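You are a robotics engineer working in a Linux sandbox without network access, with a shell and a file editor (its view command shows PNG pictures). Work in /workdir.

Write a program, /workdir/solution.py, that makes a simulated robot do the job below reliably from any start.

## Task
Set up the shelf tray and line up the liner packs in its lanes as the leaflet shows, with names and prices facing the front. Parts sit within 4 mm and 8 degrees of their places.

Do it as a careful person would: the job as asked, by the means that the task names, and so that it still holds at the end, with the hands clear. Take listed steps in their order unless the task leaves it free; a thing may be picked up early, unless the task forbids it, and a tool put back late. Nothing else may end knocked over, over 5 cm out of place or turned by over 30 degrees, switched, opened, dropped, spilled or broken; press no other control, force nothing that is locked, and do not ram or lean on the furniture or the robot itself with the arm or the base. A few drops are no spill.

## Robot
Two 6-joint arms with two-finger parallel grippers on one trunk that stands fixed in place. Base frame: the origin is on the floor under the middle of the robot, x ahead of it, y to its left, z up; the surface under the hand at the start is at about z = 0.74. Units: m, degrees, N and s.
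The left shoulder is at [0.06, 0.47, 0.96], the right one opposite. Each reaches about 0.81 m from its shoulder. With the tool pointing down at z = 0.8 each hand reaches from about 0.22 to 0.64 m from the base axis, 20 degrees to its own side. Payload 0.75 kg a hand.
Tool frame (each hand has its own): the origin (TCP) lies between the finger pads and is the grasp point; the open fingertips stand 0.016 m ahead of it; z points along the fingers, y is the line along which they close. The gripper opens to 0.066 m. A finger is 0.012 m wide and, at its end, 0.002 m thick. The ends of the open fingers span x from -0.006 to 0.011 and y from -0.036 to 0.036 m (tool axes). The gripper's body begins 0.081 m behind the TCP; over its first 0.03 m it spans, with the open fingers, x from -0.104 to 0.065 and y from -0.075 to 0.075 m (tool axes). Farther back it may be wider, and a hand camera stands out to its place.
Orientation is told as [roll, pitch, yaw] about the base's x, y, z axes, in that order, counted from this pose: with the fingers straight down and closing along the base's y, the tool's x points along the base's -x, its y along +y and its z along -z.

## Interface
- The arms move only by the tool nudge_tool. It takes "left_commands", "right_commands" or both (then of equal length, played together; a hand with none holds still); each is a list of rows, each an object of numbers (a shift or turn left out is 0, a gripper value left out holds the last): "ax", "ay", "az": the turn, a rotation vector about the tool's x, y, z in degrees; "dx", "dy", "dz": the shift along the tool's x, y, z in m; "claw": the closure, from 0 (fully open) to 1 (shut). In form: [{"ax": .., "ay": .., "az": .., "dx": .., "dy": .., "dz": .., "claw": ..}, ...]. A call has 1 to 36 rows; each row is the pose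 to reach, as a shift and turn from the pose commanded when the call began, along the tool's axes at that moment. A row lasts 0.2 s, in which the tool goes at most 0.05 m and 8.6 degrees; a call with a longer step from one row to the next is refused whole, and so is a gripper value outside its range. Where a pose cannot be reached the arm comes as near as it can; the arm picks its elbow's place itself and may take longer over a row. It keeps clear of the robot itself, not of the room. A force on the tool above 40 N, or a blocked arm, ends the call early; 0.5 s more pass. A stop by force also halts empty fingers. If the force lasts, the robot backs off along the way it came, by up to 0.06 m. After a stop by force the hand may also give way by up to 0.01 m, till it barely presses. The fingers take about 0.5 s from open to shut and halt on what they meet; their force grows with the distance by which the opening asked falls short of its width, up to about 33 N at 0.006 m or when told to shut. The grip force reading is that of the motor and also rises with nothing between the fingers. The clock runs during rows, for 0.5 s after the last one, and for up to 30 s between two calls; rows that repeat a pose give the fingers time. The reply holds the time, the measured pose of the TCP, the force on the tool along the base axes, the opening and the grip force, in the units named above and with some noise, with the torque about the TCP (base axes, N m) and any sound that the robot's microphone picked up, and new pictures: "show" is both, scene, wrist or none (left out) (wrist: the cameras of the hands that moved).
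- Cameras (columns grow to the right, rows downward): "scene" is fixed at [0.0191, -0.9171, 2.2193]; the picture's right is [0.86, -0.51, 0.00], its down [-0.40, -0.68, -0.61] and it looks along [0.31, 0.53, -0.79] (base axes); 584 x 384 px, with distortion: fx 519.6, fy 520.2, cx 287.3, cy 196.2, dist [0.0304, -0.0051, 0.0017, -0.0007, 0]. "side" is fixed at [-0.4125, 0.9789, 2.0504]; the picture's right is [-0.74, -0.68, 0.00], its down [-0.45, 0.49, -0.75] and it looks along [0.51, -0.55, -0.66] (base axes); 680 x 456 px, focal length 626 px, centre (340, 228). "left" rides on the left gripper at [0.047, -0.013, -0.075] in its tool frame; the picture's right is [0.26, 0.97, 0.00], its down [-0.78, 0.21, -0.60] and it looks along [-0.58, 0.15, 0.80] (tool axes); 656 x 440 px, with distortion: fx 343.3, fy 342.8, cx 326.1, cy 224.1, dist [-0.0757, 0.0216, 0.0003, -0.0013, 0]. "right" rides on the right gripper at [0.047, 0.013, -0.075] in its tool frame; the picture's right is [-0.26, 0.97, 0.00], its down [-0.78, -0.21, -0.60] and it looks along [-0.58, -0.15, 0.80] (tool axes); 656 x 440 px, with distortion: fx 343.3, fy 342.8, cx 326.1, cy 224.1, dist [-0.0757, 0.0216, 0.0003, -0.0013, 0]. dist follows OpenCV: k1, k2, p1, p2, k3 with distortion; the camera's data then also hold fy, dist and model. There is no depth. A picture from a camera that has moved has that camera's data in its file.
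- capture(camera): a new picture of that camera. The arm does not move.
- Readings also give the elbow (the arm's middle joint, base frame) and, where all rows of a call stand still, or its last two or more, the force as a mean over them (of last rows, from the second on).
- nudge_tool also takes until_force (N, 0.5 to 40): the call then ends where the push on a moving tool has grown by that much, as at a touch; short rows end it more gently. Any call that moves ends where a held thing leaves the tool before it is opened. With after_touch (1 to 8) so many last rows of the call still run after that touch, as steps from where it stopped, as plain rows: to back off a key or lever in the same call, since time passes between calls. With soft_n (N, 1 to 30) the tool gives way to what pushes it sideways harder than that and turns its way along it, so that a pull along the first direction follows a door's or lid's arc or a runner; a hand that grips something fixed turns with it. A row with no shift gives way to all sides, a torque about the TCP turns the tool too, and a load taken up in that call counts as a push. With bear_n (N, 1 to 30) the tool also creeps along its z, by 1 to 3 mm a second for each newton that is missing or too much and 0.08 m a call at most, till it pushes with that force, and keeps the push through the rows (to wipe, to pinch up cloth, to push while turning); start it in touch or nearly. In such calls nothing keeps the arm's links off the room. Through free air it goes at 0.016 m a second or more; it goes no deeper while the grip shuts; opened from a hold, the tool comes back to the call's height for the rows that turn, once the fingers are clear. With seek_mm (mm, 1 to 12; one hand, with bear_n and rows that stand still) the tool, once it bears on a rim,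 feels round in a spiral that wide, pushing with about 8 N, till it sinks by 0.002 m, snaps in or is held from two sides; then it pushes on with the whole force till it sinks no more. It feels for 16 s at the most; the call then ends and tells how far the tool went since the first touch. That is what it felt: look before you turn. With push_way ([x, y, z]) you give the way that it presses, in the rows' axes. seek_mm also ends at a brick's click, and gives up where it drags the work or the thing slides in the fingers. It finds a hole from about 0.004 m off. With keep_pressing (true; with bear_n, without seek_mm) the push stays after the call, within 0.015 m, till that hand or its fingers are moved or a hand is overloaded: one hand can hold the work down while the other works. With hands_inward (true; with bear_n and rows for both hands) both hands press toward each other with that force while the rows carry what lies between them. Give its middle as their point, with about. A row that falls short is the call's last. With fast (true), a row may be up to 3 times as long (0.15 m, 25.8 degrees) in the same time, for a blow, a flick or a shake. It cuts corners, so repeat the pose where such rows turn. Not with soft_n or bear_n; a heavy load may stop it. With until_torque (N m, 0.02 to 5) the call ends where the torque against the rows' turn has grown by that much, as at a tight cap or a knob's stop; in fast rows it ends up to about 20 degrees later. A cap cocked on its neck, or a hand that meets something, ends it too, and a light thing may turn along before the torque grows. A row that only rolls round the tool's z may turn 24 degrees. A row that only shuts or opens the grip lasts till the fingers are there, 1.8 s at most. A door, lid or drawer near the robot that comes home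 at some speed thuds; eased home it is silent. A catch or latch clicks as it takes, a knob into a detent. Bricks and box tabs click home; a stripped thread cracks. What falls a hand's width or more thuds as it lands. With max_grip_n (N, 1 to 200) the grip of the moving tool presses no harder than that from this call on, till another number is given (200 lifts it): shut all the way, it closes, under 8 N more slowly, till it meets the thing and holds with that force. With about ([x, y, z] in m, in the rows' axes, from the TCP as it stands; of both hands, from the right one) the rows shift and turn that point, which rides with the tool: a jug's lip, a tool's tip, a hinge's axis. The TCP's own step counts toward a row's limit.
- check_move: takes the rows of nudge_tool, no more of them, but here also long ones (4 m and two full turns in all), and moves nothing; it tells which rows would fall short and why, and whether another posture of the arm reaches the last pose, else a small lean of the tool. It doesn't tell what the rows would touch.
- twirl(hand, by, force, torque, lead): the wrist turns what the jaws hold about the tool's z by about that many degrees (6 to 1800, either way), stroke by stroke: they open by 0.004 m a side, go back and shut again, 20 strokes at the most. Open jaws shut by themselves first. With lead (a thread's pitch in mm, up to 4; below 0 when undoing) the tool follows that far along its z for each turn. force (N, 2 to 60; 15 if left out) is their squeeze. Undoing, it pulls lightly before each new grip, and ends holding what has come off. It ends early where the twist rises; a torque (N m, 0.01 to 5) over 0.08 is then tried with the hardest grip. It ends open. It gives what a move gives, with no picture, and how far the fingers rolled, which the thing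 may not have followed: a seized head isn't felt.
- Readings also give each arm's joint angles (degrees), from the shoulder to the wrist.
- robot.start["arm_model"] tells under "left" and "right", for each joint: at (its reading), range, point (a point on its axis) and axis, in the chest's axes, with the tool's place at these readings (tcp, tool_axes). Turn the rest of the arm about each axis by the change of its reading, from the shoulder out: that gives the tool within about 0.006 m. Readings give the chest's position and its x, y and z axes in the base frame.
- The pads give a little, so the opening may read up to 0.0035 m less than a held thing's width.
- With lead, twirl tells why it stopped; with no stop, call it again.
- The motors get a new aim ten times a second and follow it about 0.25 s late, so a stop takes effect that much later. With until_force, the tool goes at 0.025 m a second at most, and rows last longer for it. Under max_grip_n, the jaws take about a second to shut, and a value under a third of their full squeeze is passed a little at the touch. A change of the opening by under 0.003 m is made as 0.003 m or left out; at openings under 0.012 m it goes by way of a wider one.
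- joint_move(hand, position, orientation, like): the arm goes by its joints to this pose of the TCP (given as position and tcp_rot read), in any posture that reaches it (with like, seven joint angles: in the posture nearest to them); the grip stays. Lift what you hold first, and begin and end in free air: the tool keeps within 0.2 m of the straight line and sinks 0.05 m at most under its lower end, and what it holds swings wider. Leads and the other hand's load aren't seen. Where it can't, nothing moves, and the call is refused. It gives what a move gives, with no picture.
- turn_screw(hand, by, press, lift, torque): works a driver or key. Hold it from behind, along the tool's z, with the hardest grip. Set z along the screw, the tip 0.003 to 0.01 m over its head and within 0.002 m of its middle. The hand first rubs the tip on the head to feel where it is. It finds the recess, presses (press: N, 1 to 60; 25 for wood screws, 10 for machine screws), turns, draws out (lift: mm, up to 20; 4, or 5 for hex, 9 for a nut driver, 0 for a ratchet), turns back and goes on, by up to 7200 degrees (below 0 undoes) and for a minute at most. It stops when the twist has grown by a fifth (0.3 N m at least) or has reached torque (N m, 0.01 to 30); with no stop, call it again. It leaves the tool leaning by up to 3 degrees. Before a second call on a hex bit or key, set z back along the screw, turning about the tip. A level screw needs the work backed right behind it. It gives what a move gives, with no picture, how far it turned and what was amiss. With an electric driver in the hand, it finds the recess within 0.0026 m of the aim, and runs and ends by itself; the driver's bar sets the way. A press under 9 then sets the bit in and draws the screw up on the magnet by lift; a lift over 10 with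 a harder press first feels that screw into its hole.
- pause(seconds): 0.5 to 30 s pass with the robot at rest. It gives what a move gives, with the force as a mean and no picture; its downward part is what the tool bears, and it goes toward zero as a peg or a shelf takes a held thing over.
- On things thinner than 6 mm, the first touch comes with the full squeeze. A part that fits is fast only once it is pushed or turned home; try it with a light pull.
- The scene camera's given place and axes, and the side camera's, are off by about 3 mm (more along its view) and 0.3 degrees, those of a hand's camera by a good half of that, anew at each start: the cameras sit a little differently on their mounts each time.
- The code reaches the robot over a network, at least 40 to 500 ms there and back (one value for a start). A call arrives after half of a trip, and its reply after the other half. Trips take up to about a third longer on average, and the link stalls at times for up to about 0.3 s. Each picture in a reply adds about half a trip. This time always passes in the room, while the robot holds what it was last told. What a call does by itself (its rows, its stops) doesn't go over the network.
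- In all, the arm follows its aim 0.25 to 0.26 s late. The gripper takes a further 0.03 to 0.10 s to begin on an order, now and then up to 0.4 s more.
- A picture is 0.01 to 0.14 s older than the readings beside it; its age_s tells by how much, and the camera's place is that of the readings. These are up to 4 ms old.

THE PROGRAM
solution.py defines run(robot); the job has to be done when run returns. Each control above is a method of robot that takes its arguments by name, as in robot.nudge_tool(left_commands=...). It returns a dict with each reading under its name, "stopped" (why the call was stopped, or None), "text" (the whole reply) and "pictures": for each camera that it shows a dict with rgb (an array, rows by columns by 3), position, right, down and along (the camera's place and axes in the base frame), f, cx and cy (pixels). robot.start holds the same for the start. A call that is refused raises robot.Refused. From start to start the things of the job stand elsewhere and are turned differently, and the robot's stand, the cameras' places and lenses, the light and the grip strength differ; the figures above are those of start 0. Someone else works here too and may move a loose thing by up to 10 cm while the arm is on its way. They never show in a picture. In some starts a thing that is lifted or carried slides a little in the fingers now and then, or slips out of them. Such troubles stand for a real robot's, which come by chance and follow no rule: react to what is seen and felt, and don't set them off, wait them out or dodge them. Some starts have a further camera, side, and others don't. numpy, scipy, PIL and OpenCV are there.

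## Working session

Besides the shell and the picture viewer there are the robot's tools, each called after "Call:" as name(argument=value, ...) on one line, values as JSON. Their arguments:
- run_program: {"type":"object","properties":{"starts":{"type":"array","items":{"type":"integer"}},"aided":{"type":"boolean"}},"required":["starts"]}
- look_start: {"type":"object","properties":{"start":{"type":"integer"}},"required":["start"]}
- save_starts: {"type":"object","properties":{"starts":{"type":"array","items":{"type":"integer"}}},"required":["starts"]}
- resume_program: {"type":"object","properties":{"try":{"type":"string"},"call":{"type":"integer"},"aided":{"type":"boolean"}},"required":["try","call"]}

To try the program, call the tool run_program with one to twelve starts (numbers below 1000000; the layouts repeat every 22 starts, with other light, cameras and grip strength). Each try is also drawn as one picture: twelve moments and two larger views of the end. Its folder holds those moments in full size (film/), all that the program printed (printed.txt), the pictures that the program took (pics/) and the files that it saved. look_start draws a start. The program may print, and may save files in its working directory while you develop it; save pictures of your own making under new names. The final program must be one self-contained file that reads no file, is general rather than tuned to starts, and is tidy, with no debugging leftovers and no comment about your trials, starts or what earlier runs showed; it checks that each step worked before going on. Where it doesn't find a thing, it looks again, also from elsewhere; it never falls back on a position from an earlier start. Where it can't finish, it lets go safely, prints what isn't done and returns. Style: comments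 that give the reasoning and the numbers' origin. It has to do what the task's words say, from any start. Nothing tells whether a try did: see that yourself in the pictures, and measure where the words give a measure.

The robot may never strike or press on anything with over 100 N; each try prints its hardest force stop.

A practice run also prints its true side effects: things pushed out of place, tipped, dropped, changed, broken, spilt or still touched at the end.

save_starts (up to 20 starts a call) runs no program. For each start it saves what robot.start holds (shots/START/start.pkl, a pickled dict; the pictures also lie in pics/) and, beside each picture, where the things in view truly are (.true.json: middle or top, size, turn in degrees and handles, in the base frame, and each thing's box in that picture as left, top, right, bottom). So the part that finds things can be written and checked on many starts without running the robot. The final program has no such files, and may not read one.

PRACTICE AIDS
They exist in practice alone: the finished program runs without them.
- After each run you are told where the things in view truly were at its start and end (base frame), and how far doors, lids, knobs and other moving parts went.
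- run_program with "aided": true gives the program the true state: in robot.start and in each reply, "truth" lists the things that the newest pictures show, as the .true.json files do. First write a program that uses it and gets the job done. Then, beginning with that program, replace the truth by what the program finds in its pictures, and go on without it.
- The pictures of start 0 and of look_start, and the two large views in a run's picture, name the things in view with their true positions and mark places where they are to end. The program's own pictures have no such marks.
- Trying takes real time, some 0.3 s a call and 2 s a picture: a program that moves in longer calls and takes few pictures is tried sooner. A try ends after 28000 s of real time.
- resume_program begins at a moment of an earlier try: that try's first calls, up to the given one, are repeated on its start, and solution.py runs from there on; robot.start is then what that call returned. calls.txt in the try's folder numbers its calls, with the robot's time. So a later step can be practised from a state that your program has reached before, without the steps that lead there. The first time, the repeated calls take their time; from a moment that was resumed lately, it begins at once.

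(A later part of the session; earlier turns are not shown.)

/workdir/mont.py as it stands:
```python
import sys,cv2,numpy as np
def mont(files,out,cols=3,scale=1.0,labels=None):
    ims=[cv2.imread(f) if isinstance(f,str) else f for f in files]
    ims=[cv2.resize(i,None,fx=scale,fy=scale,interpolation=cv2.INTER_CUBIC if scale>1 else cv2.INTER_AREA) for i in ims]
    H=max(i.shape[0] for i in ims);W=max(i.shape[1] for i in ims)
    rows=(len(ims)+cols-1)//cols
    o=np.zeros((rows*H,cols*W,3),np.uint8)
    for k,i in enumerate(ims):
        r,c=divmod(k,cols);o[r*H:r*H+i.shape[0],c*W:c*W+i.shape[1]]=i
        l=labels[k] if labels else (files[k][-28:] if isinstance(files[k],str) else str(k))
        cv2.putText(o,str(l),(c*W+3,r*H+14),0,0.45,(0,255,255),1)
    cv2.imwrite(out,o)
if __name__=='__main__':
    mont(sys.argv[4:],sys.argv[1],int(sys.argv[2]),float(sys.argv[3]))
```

```bash
cd /workdir; ls -R runs/002_start0 | head -80; cut -c1-400 runs/002_start0/printed.txt | head -70; cat runs/002_start0/calls.txt | cut -c1-200 | head; python3 -c "
import pickle
L=pickle.load(open('runs/002_start0/log.pkl','rb'))
for t,r in L[2:5]+L[-1:]: print(t, [l for l in r['text'].split('\n') if not l.startswith(('left_','right_','chest'))], r['left_joint angles'])
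"
```

```text
runs/002_start0:
calls.txt
film
film.png
log.pkl
pics
printed.txt
solution.py

runs/002_start0/film:
00_0s.png
01_6s.png
02_6s.png
03_11s.png
04_16s.png
05_16s.png
06_22s.png
07_22s.png
08_28s.png
09_34s.png
10_34s.png
11_36s.png

runs/002_start0/pics:
000_left.json
000_left.png
000_right.json
000_right.png
000_scene.json
000_scene.png
000_side.json
000_side.png
002_left.json
002_left.png
003_left.json
003_left.png
005_left.json
005_left.png
006_left.json
006_left.png
007_left.json
007_left.png
008_left.json
008_left.png
010_left.json
010_left.png
011_left.json
011_left.png
012_left.json
012_left.png
014_left.json
014_left.png
015_left.json
015_left.png
016_left.json
016_left.png
016_scene.json
016_scene.png
017_right.json
017_right.png
018_right.json
018_right.png
019_right.json
019_right.png
021_right.json
021_right.png
022_right.json
022_right.png
024_right.json
024_right.png
/workdir/runs/002_start0 ['.link', 'solution.py', 'printed.txt', 'pics']
 right goal [ 0.35 -0.4   1.05] [0. 0. 0.] got [ 0.3504 -0.3984  1.0455] [0.3, 0.8, -0.1] F [13.5, 3.7, 5.5] stop None t 2.1
time: 2.1
left_position: [0.3289, 0.1311, 1.0431]
left_tcp_rot: [0.6, 0.4, 0.0]
left_force: [-3.7, 2.8, -3.1]
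left_torque: [-0.22, -0.27, 0.02]
left_finger_gap: 0.0661
left_grasp_force: 0.1
left_joint angles: [51.6, 15.0, 0.0, 73.3, 0.0, 92.4, 51.5]
left_elbow: [0.1442, 0.364, 1.234]
right_position: [0.3504, -0.3984, 1.0455]
right_tcp_rot: [0.3, 0.8, -0.1]
right_force: [13.5, 3.7, 5.5]
right_torque: [-0.18, 0.41, -0.02]
right_finger_gap: 0.0661
right_grasp_force: 0.0
right_joint angles: [13.5, -10.8, 0.0, 104.7, 0.5, 86.7, 13.5]
right_elbow: [0.0617, -0.4689, 1.2659]
right joints allow a turn about the tool's z of: [160.0, -180.0]
chest position: [0.0, 0.0001, 0.9602]
chest axes: [[1.0, 0.0, 0.0], [0.0, 1.0, 0.0], [0.0, 0.0, 1.0]]
a left goal [0.5  0.1  1.05] [  0. -15.   0.] got [0.4978 0.0999 1.0516] [-0.7, -14.8, 0.3] F [-13.1, 12.6, -6.5] stop None t 4.2
time: 4.2
left_position: [0.4978, 0.0999, 1.0516]
left_tcp_rot: [-0.7, -14.8, 0.3]
left_force: [-13.1, 12.6, -6.5]
left_torque: [-0.27, -0.22, -0.05]
left_finger_gap: 0.0661
left_grasp_force: 0.0
left_joint angles: [43.6, 47.8, 0.0, 17.1, -10.0, 103.7, 40.4]
left_elbow: [0.2498, 0.289, 1.1171]
right_position: [0.3502, -0.3997, 1.0454]
right_tcp_rot: [0.4, 0.8, -0.2]
right_force: [12.1, 3.4, 4.0]
right_torque: [-0.18, 0.34, -0.03]
right_finger_gap: 0.0661
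right_grasp_force: 0.1
right_joint angles: [13.2, -10.9, 0.0, 104.9, 0.6, 86.7, 13.3]
right_elbow: [0.0608, -0.4701, 1.2662]
left joints allow a turn about the tool's z of: [210.0, -130.0]
chest position: [0.0, 0.0001, 0.9602]
chest axes: [[1.0, 0.0, 0.0], [0.0, 1.0, 0.0], [0.0, 0.0, 1.0]]
dict_keys(['stopped', 'text', 'time', 'left_position', 'left_tcp_rot', 'left_force', 'left_torque', 'left_finger_gap', 'left_grasp_force', 'left_joint angles', 'left_elbow', 'right_position', 'right_tcp_rot', 'right_force', 'right_torque', 'right_finger_gap', 'right_grasp_force', 'right_joint angles', 'right_elbow', "left joints allow a turn about the tool's z of", 'chest position', 'chest axes', 
[{'name': 'lane divider', 'centre': [0.588, -0.11, 0.769], 'size': [0.003, 0.245, 0.042], 'yaw': -90.0, 'tilt': 0, 'foot_top_z': [0.748, 0.79]}, {'name': 'lane divider', 'centre': [0.588, -0.16, 0.769], 'size': [0.003, 0.245, 0.042], 'yaw': -90.0, 'tilt': 0, 'foot_top_z': [0.748, 0.79]}, {'name': 'lane divider', 'centre': [0.588, -0.21, 0.769], 'size': [0.003, 0.245, 0.042], 'yaw': -90.0, 'tilt': 
b left goal [0.6  0.1  1.02] [  0. -20.   0.] got [0.498  0.1002 1.0512] [-0.6, -14.8, 0.2] F [-13.2, 10.8, -4.9] stop None t 5.5
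c left goal [0.62 0.   1.  ] [  0. -25.   0.] got [0.4987 0.0996 1.0505] [-0.6, -14.8, 0.2] F [-9.5, 9.1, -3.9] stop None t 6.7
c left goal [0.62 0.12 1.  ] [  0. -25.   0.] got [0.5085 0.1007 1.0343] [0.4, -15.0, -0.2] F [10.4, -10.3, 4.2] stop None t 8.0
d left goal [0.62 0.12 0.93] [  0. -25.   0.] got [0.6062 0.1195 0.949 ] [-0.6, -24.1, 0.2] F [3.3, -1.8, -0.1] stop None t 9.9
d left goal [0.62 0.   0.93] [  0. -25.   0.] got [0.6064 0.1196 0.9406] [-0.1, -23.7, 0.1] F [8.7, -5.3, 0.2] stop None t 11.3
e left goal [0.62 0.05 0.83] [0. 0. 0.] got [0.6054 0.1189 0.9405] [-0.3, -23.5, 0.1] F [-2.9, 2.0, -2.1] stop None t 12.5
f left goal [0.42 0.05 0.83] [0. 0. 0.] got [0.4234 0.0512 0.8267] [0.7, -0.4, -0.1] F [15.9, -19.1, -0.7] stop None t 14.9
g left goal [0.42 0.09 0.79] [0. 0. 0.] got [0.4166 0.089  0.7859] [0.5, 0.4, 0.0] F [16.8, -17.1, -6.3] stop None t 16.3
h left goal [0.42 0.09 0.9 ] [0. 0. 0.] got [0.4179 0.0926 0.8949] [0.0, 0.4, -0.1] F [-2.8, 1.1, -9.0] stop None t 18.0
i left goal [0.44  0.215 0.84 ] [0. 0. 0.] got [0.4413 0.2115 0.8468] [-0.7, 0.0, 0.1] F [16.8, -10.8, -3.4] stop None t 19.8
j left goal [0.44 0.3  0.95] [0. 0. 0.] got [0.4409 0.3    0.9495] [-1.0, -0.5, 0.4] F [8.1, -4.4, -3.2] stop None t 21.7
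k right goal [ 0.45 -0.2   0.9 ] [0. 0. 0.] got [ 0.4483 -0.2036  0.9076] [-0.1, -0.3, 0.3] F [-12.9, -10.2, -0.7] stop None t 24.3
l right goal [ 0.39 -0.15  0.81] [0. 0. 0.] got [ 0.3967 -0.1454  0.8139] [0.2, -0.7, 0.0] F [2.6, 1.9, 5.1] stop None t 26.2
l right goal [ 0.39 -0.26  0.81] [0. 0. 0.] got [ 0.3842 -0.2609  0.795 ] [-1.2, 1.6, -0.1] F [12.4, 8.5, -6.5] stop None t 27.9
m right goal [ 0.52 -0.32  0.86] [0. 0. 0.] got [ 0.5182 -0.3206  0.8712] [1.3, -1.2, -0.2] F [-17.0, -5.0, -1.1] stop None t 30.0
n right goal [ 0.56 -0.36  0.85] [ 0.  0. 90.] got [ 0.5614 -0.3588  0.8512] [0.0, -0.1, 90.0] F [-20.4, -4.9, -0.1] stop None t 33.6
n right goal [ 0.56 -0.1   0.87] [ 0.  0. 90.] got [ 0.5619 -0.1475  0.8674] [-0.2, 0.0, 90.3] F [-10.5, -6.0, 1.3] stop None t 36.0
1 2.1 s nudge_tool
2 4.2 s nudge_tool
3 5.5 s nudge_tool
4 6.7 s nudge_tool
5 8.0 s nudge_tool
6 9.9 s nudge_tool
7 11.3 s nudge_tool
8 12.5 s nudge_tool
9 14.9 s nudge_tool
10 16.3 s nudge_tool
b ['time: 5.5', 'left hand out of reach, approached as far as the arm can: row 1 (row 1: the arm is stretched; short by 0.036 m and 2.0 degrees)', "left joints allow a turn about the tool's z of: [210.0, -130.0]"] [43.6, 47.9, 0.0, 17.0, -10.0, 103.7, 40.3]
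c ['time: 6.7', 'left hand out of reach, approached as far as the arm can: row 1 (row 1: the arm is stretched; short by 0.032 m and 2.0 degrees)', "left joints allow a turn about the tool's z of: [210.0, -130.0]"] [43.6, 48.8, 0.0, 15.3, -10.1, 104.5, 40.2]
c ['time: 8.0', 'left hand out of reach, approached as far as the arm can: row 1 (row 1: the arm is stretched; short by 0.023 m and 2.0 degrees)', "left joints allow a turn about the tool's z of: [210.0, -130.0]"] [43.0, 49.6, 0.0, 17.2, -10.7, 102.2, 39.6]
n ['time: 36.0', 'right hand out of reach, approached as far as the arm can: row 6 (row 6: joint 2 at its end (1 is at the shoulder); short by 0.008 m and 0.0 degrees)', "right joints allow a turn about the tool's z of: [230.0, -110.0]"] [23.6, 13.1, 0.0, 93.8, 0.8, 72.2, 23.7]
```

```bash
cd /workdir; P=runs/002_start0/pics; python3 mont.py v/m.png 3 1 $P/00{2,6,7}_left.png $P/01{0,1,2,4,5,6}_left.png; python3 mont.py v/m2.png 3 1 $P/0{17,18,19,21,22,24}_right.png; python3 -c "
import cv2
i=cv2.imread('$P/006_left.png')[::-1,::-1]
cv2.imwrite('v/a.png',cv2.resize(i,None,fx=2.5,fy=2.5,interpolation=cv2.INTER_CUBIC))"
```

```text
(no output)
```

View /workdir/v/m.png

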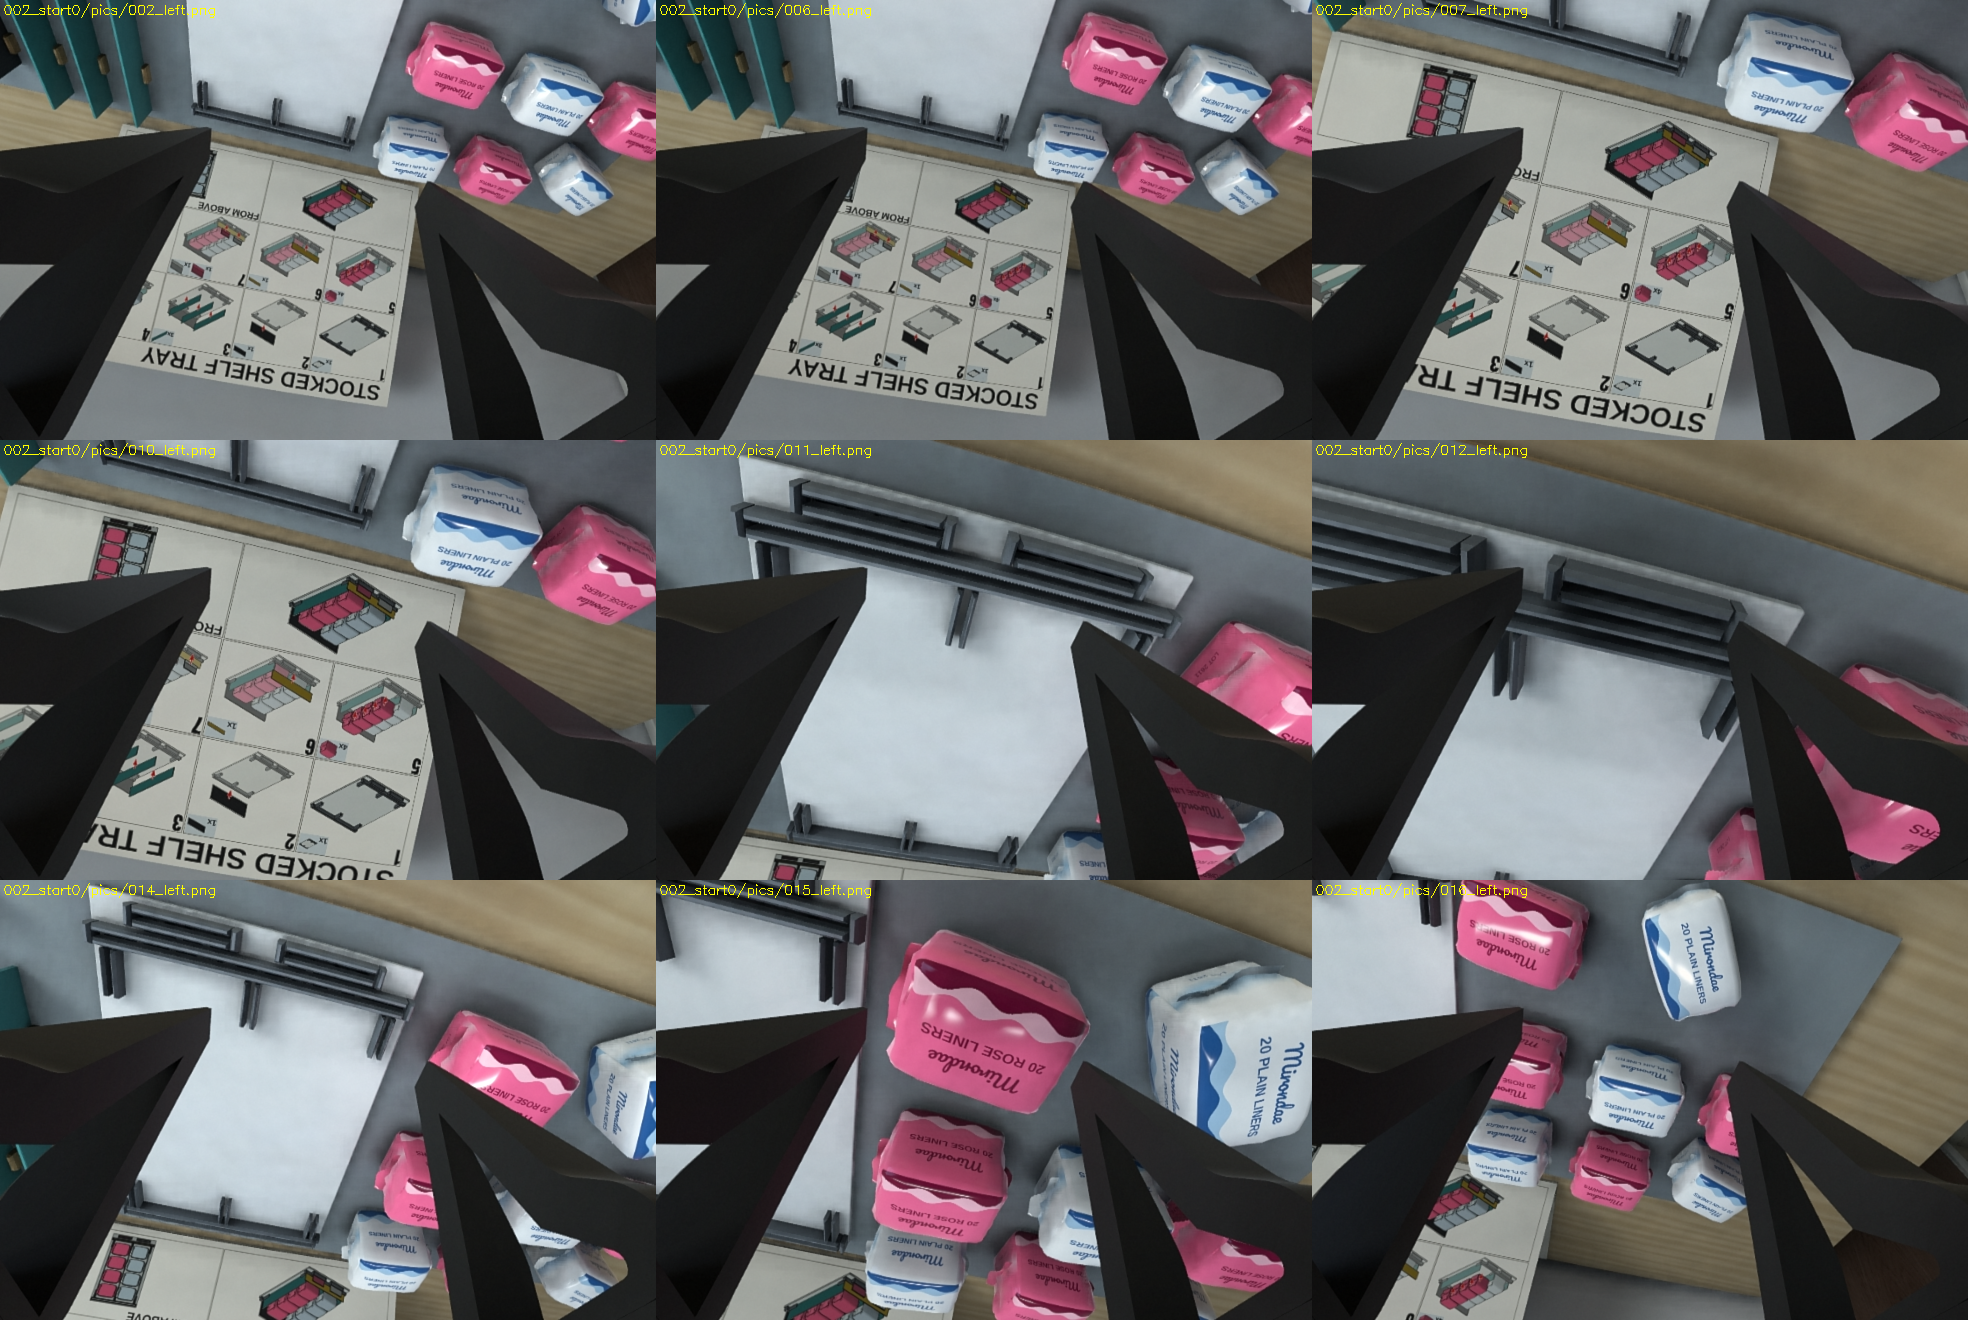

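View /workdir/v/m2.png

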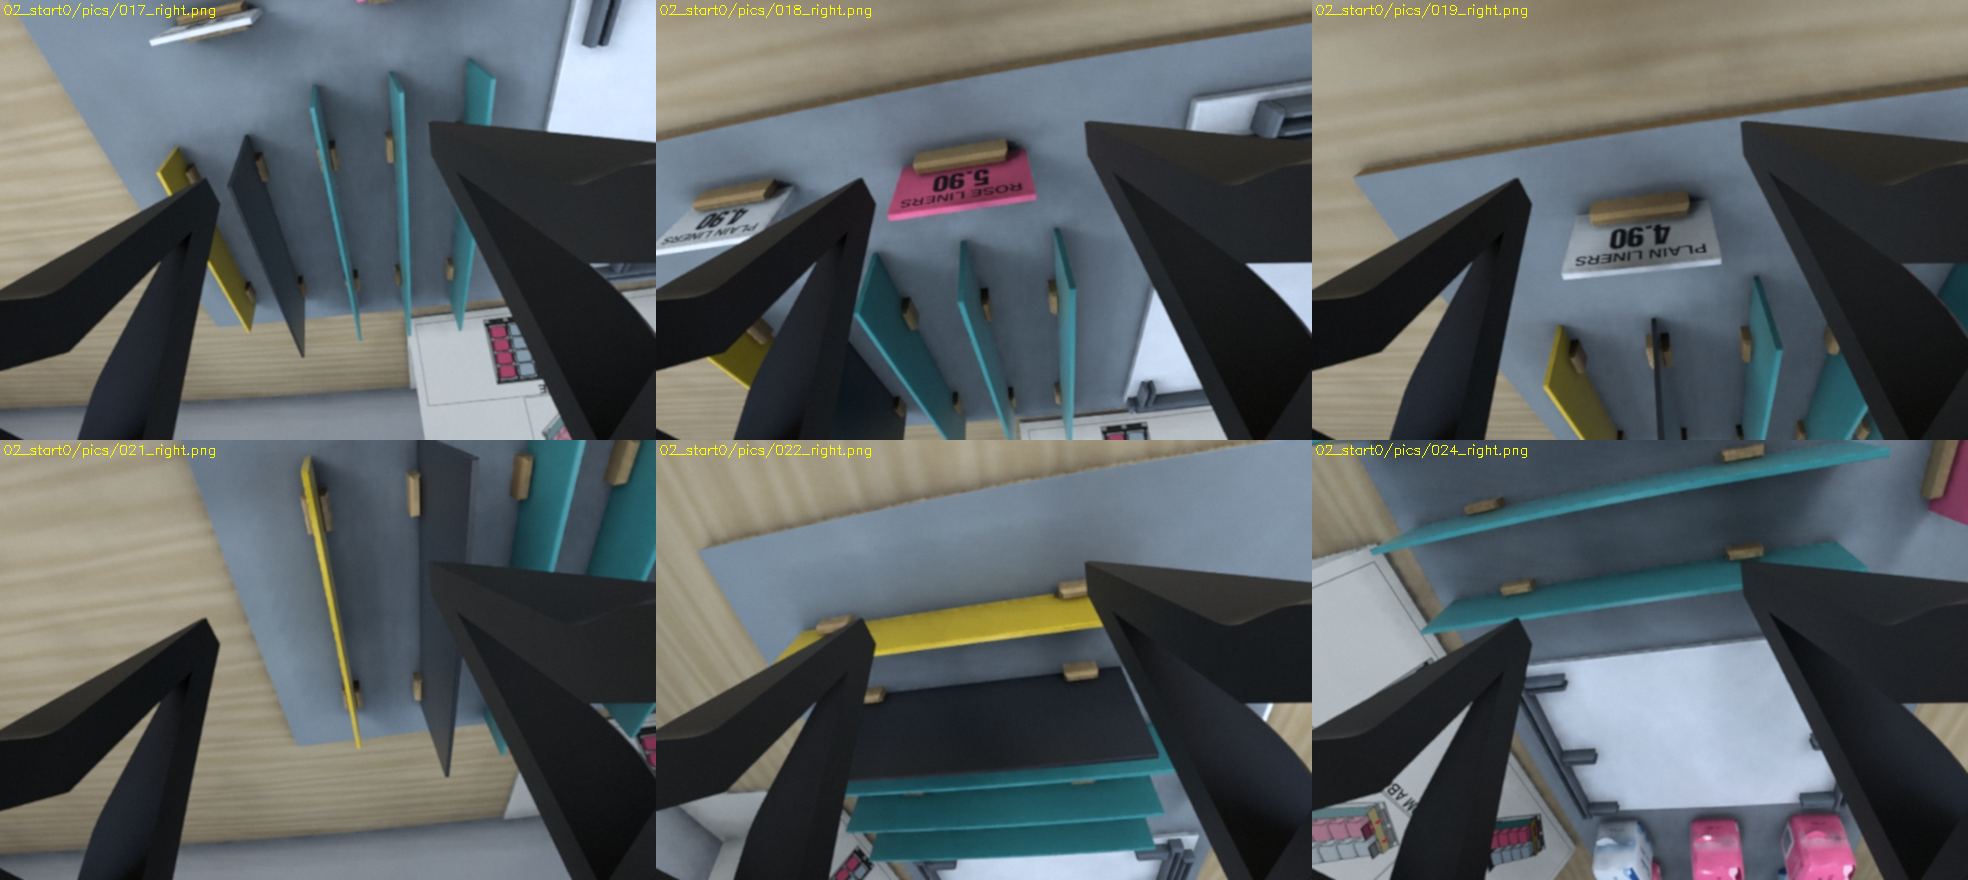

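```bash
cd /workdir; P=runs/002_start0/pics; python3 -c "
import cv2
i=cv2.imread('$P/010_left.png')[::-1,::-1]
cv2.imwrite('v/a.png',cv2.resize(i[:400,150:],None,fx=3.5,fy=3.5,interpolation=cv2.INTER_CUBIC))
i=cv2.imread('$P/012_left.png')
import numpy as np
i=(255*(i/255.)**0.6).astype('uint8')
cv2.imwrite('v/b.png',cv2.resize(i[:330,:540],None,fx=3.2,fy=3.2,interpolation=cv2.INTER_CUBIC))
"
```

```text
(no output)
```

View /workdir/v/a.png

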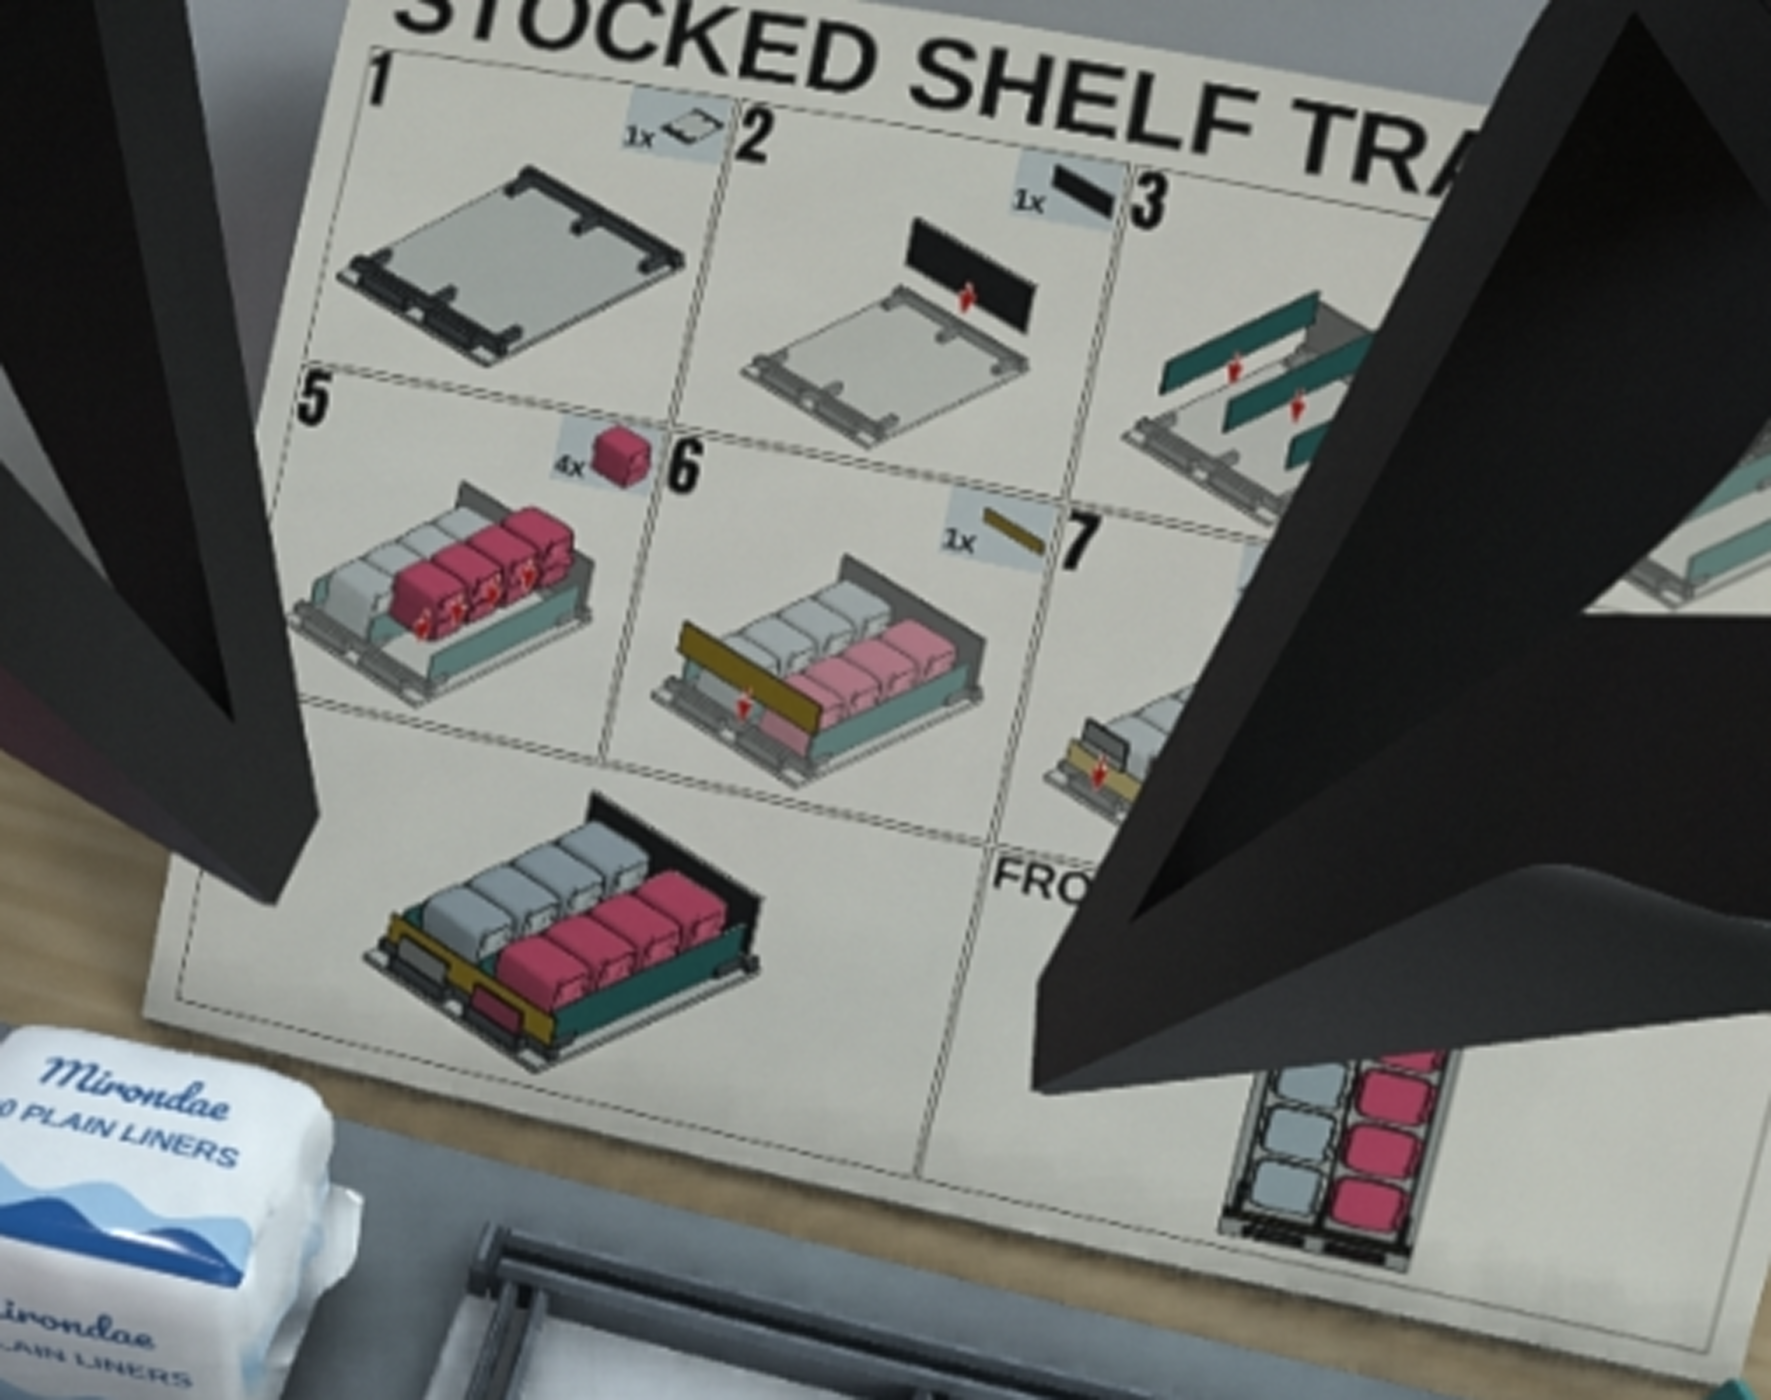

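View /workdir/v/b.png

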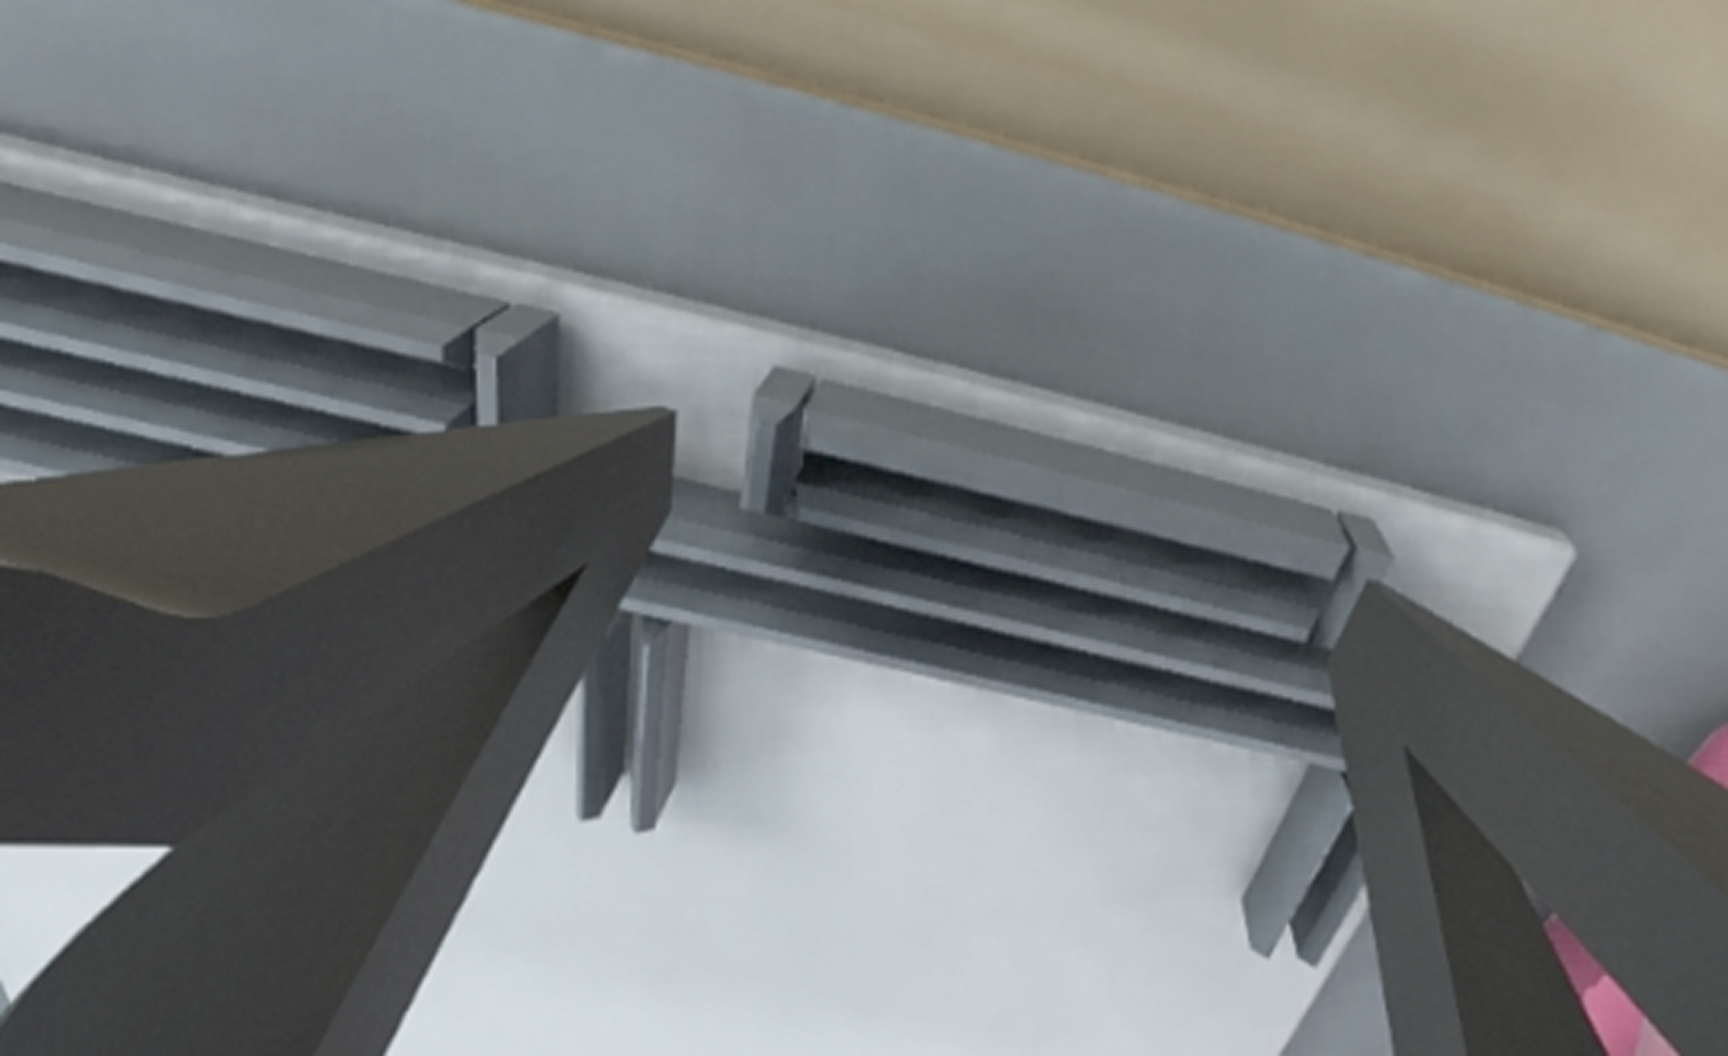

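```bash
cd /workdir; cat > dev/geo.py <<'E'
import numpy as np, cv2, pickle, json
from scipy.spatial.transform import Rotation as Rot
R0=np.diag([-1.,1.,-1.])
def rpy(r,p,y): return Rot.from_euler('xyz',[r,p,y],degrees=True).as_matrix()@R0
def torpy(R): return Rot.from_matrix(R@R0.T).as_euler('xyz',degrees=True)
def camR(p): 
    R=np.array([p['right'],p['down'],p['along']],float).T
    u,_,vt=np.linalg.svd(R); return u@vt
def proj(p,P,R=None,c=None):
    R=camR(p) if R is None else R; c=np.array(p['position']) if c is None else c
    q=(np.asarray(P,float)-c)@R
    x=q[...,0]/q[...,2];y=q[...,1]/q[...,2]
    k1,k2,p1,p2,k3=p.get('dist',np.zeros(5))
    r2=x*x+y*y; d=1+k1*r2+k2*r2*r2+k3*r2**3
    xd=x*d+2*p1*x*y+p2*(r2+2*x*x); yd=y*d+p1*(r2+2*y*y)+2*p2*x*y
    return np.stack([p['f']*xd+p['cx'],p.get('fy',p['f'])*yd+p['cy']],-1)
def ray(p,uv,R=None):
    R=camR(p) if R is None else R
    K=np.array([[p['f'],0,p['cx']],[0,p.get('fy',p['f']),p['cy']],[0,0,1]])
    n=cv2.undistortPoints(np.asarray(uv,float).reshape(-1,1,2),K,np.array(p.get('dist',np.zeros(5)),float)).reshape(-1,2)
    return np.c_[n,np.ones(len(n))]@R.T
def onz(p,uv,z,R=None,c=None):
    d=ray(p,uv,R); c=np.array(p['position']) if c is None else c
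    return c+d*((z-c[2])/d[:,2])[:,None]
def plane_view(p,o,ex,ey,nx,ny,R=None,c=None):
    g=np.array(o)+np.arange(nx)[None,:,None]*np.array(ex)+np.arange(ny)[:,None,None]*np.array(ey)
    uv=proj(p,g,R,c).astype(np.float32)
    return cv2.remap(p['rgb'],uv[...,0],uv[...,1],cv2.INTER_CUBIC)
E
cat > dev/t1.py <<'E'
import sys; sys.path.insert(0,'dev'); sys.path.insert(0,'.')
from geo import *
from mont import mont
ims=[];ls=[]
ims2=[]
for s in range(20):
    d=pickle.load(open(f'shots/{s}/start.pkl','rb'))
    th=json.load(open(f'shots/{s}/pics/000_scene.true.json'))['things']
    y=[t for t in th if t['name']=='low front fence']
    y=y[0]['centre'][1]+0.37 if y else 0.05
    p=d['pictures']['scene']
    ims.append(plane_view(p,[0.94,y+0.2,1.0],[0,-0.001,0],[-0.00066,0,-0.00075],400,380)[...,::-1]); ls.append(s)
    ims2.append(plane_view(p,[0.78,y+0.55,0.748],[0,-0.002,0],[-0.002,0,0],550,240)[...,::-1])
mont(ims,'v/m.png',5,1,ls)
mont(ims2,'v/m2.png',3,1,ls)
E
python3 dev/t1.py
```

```text
(no output)
```

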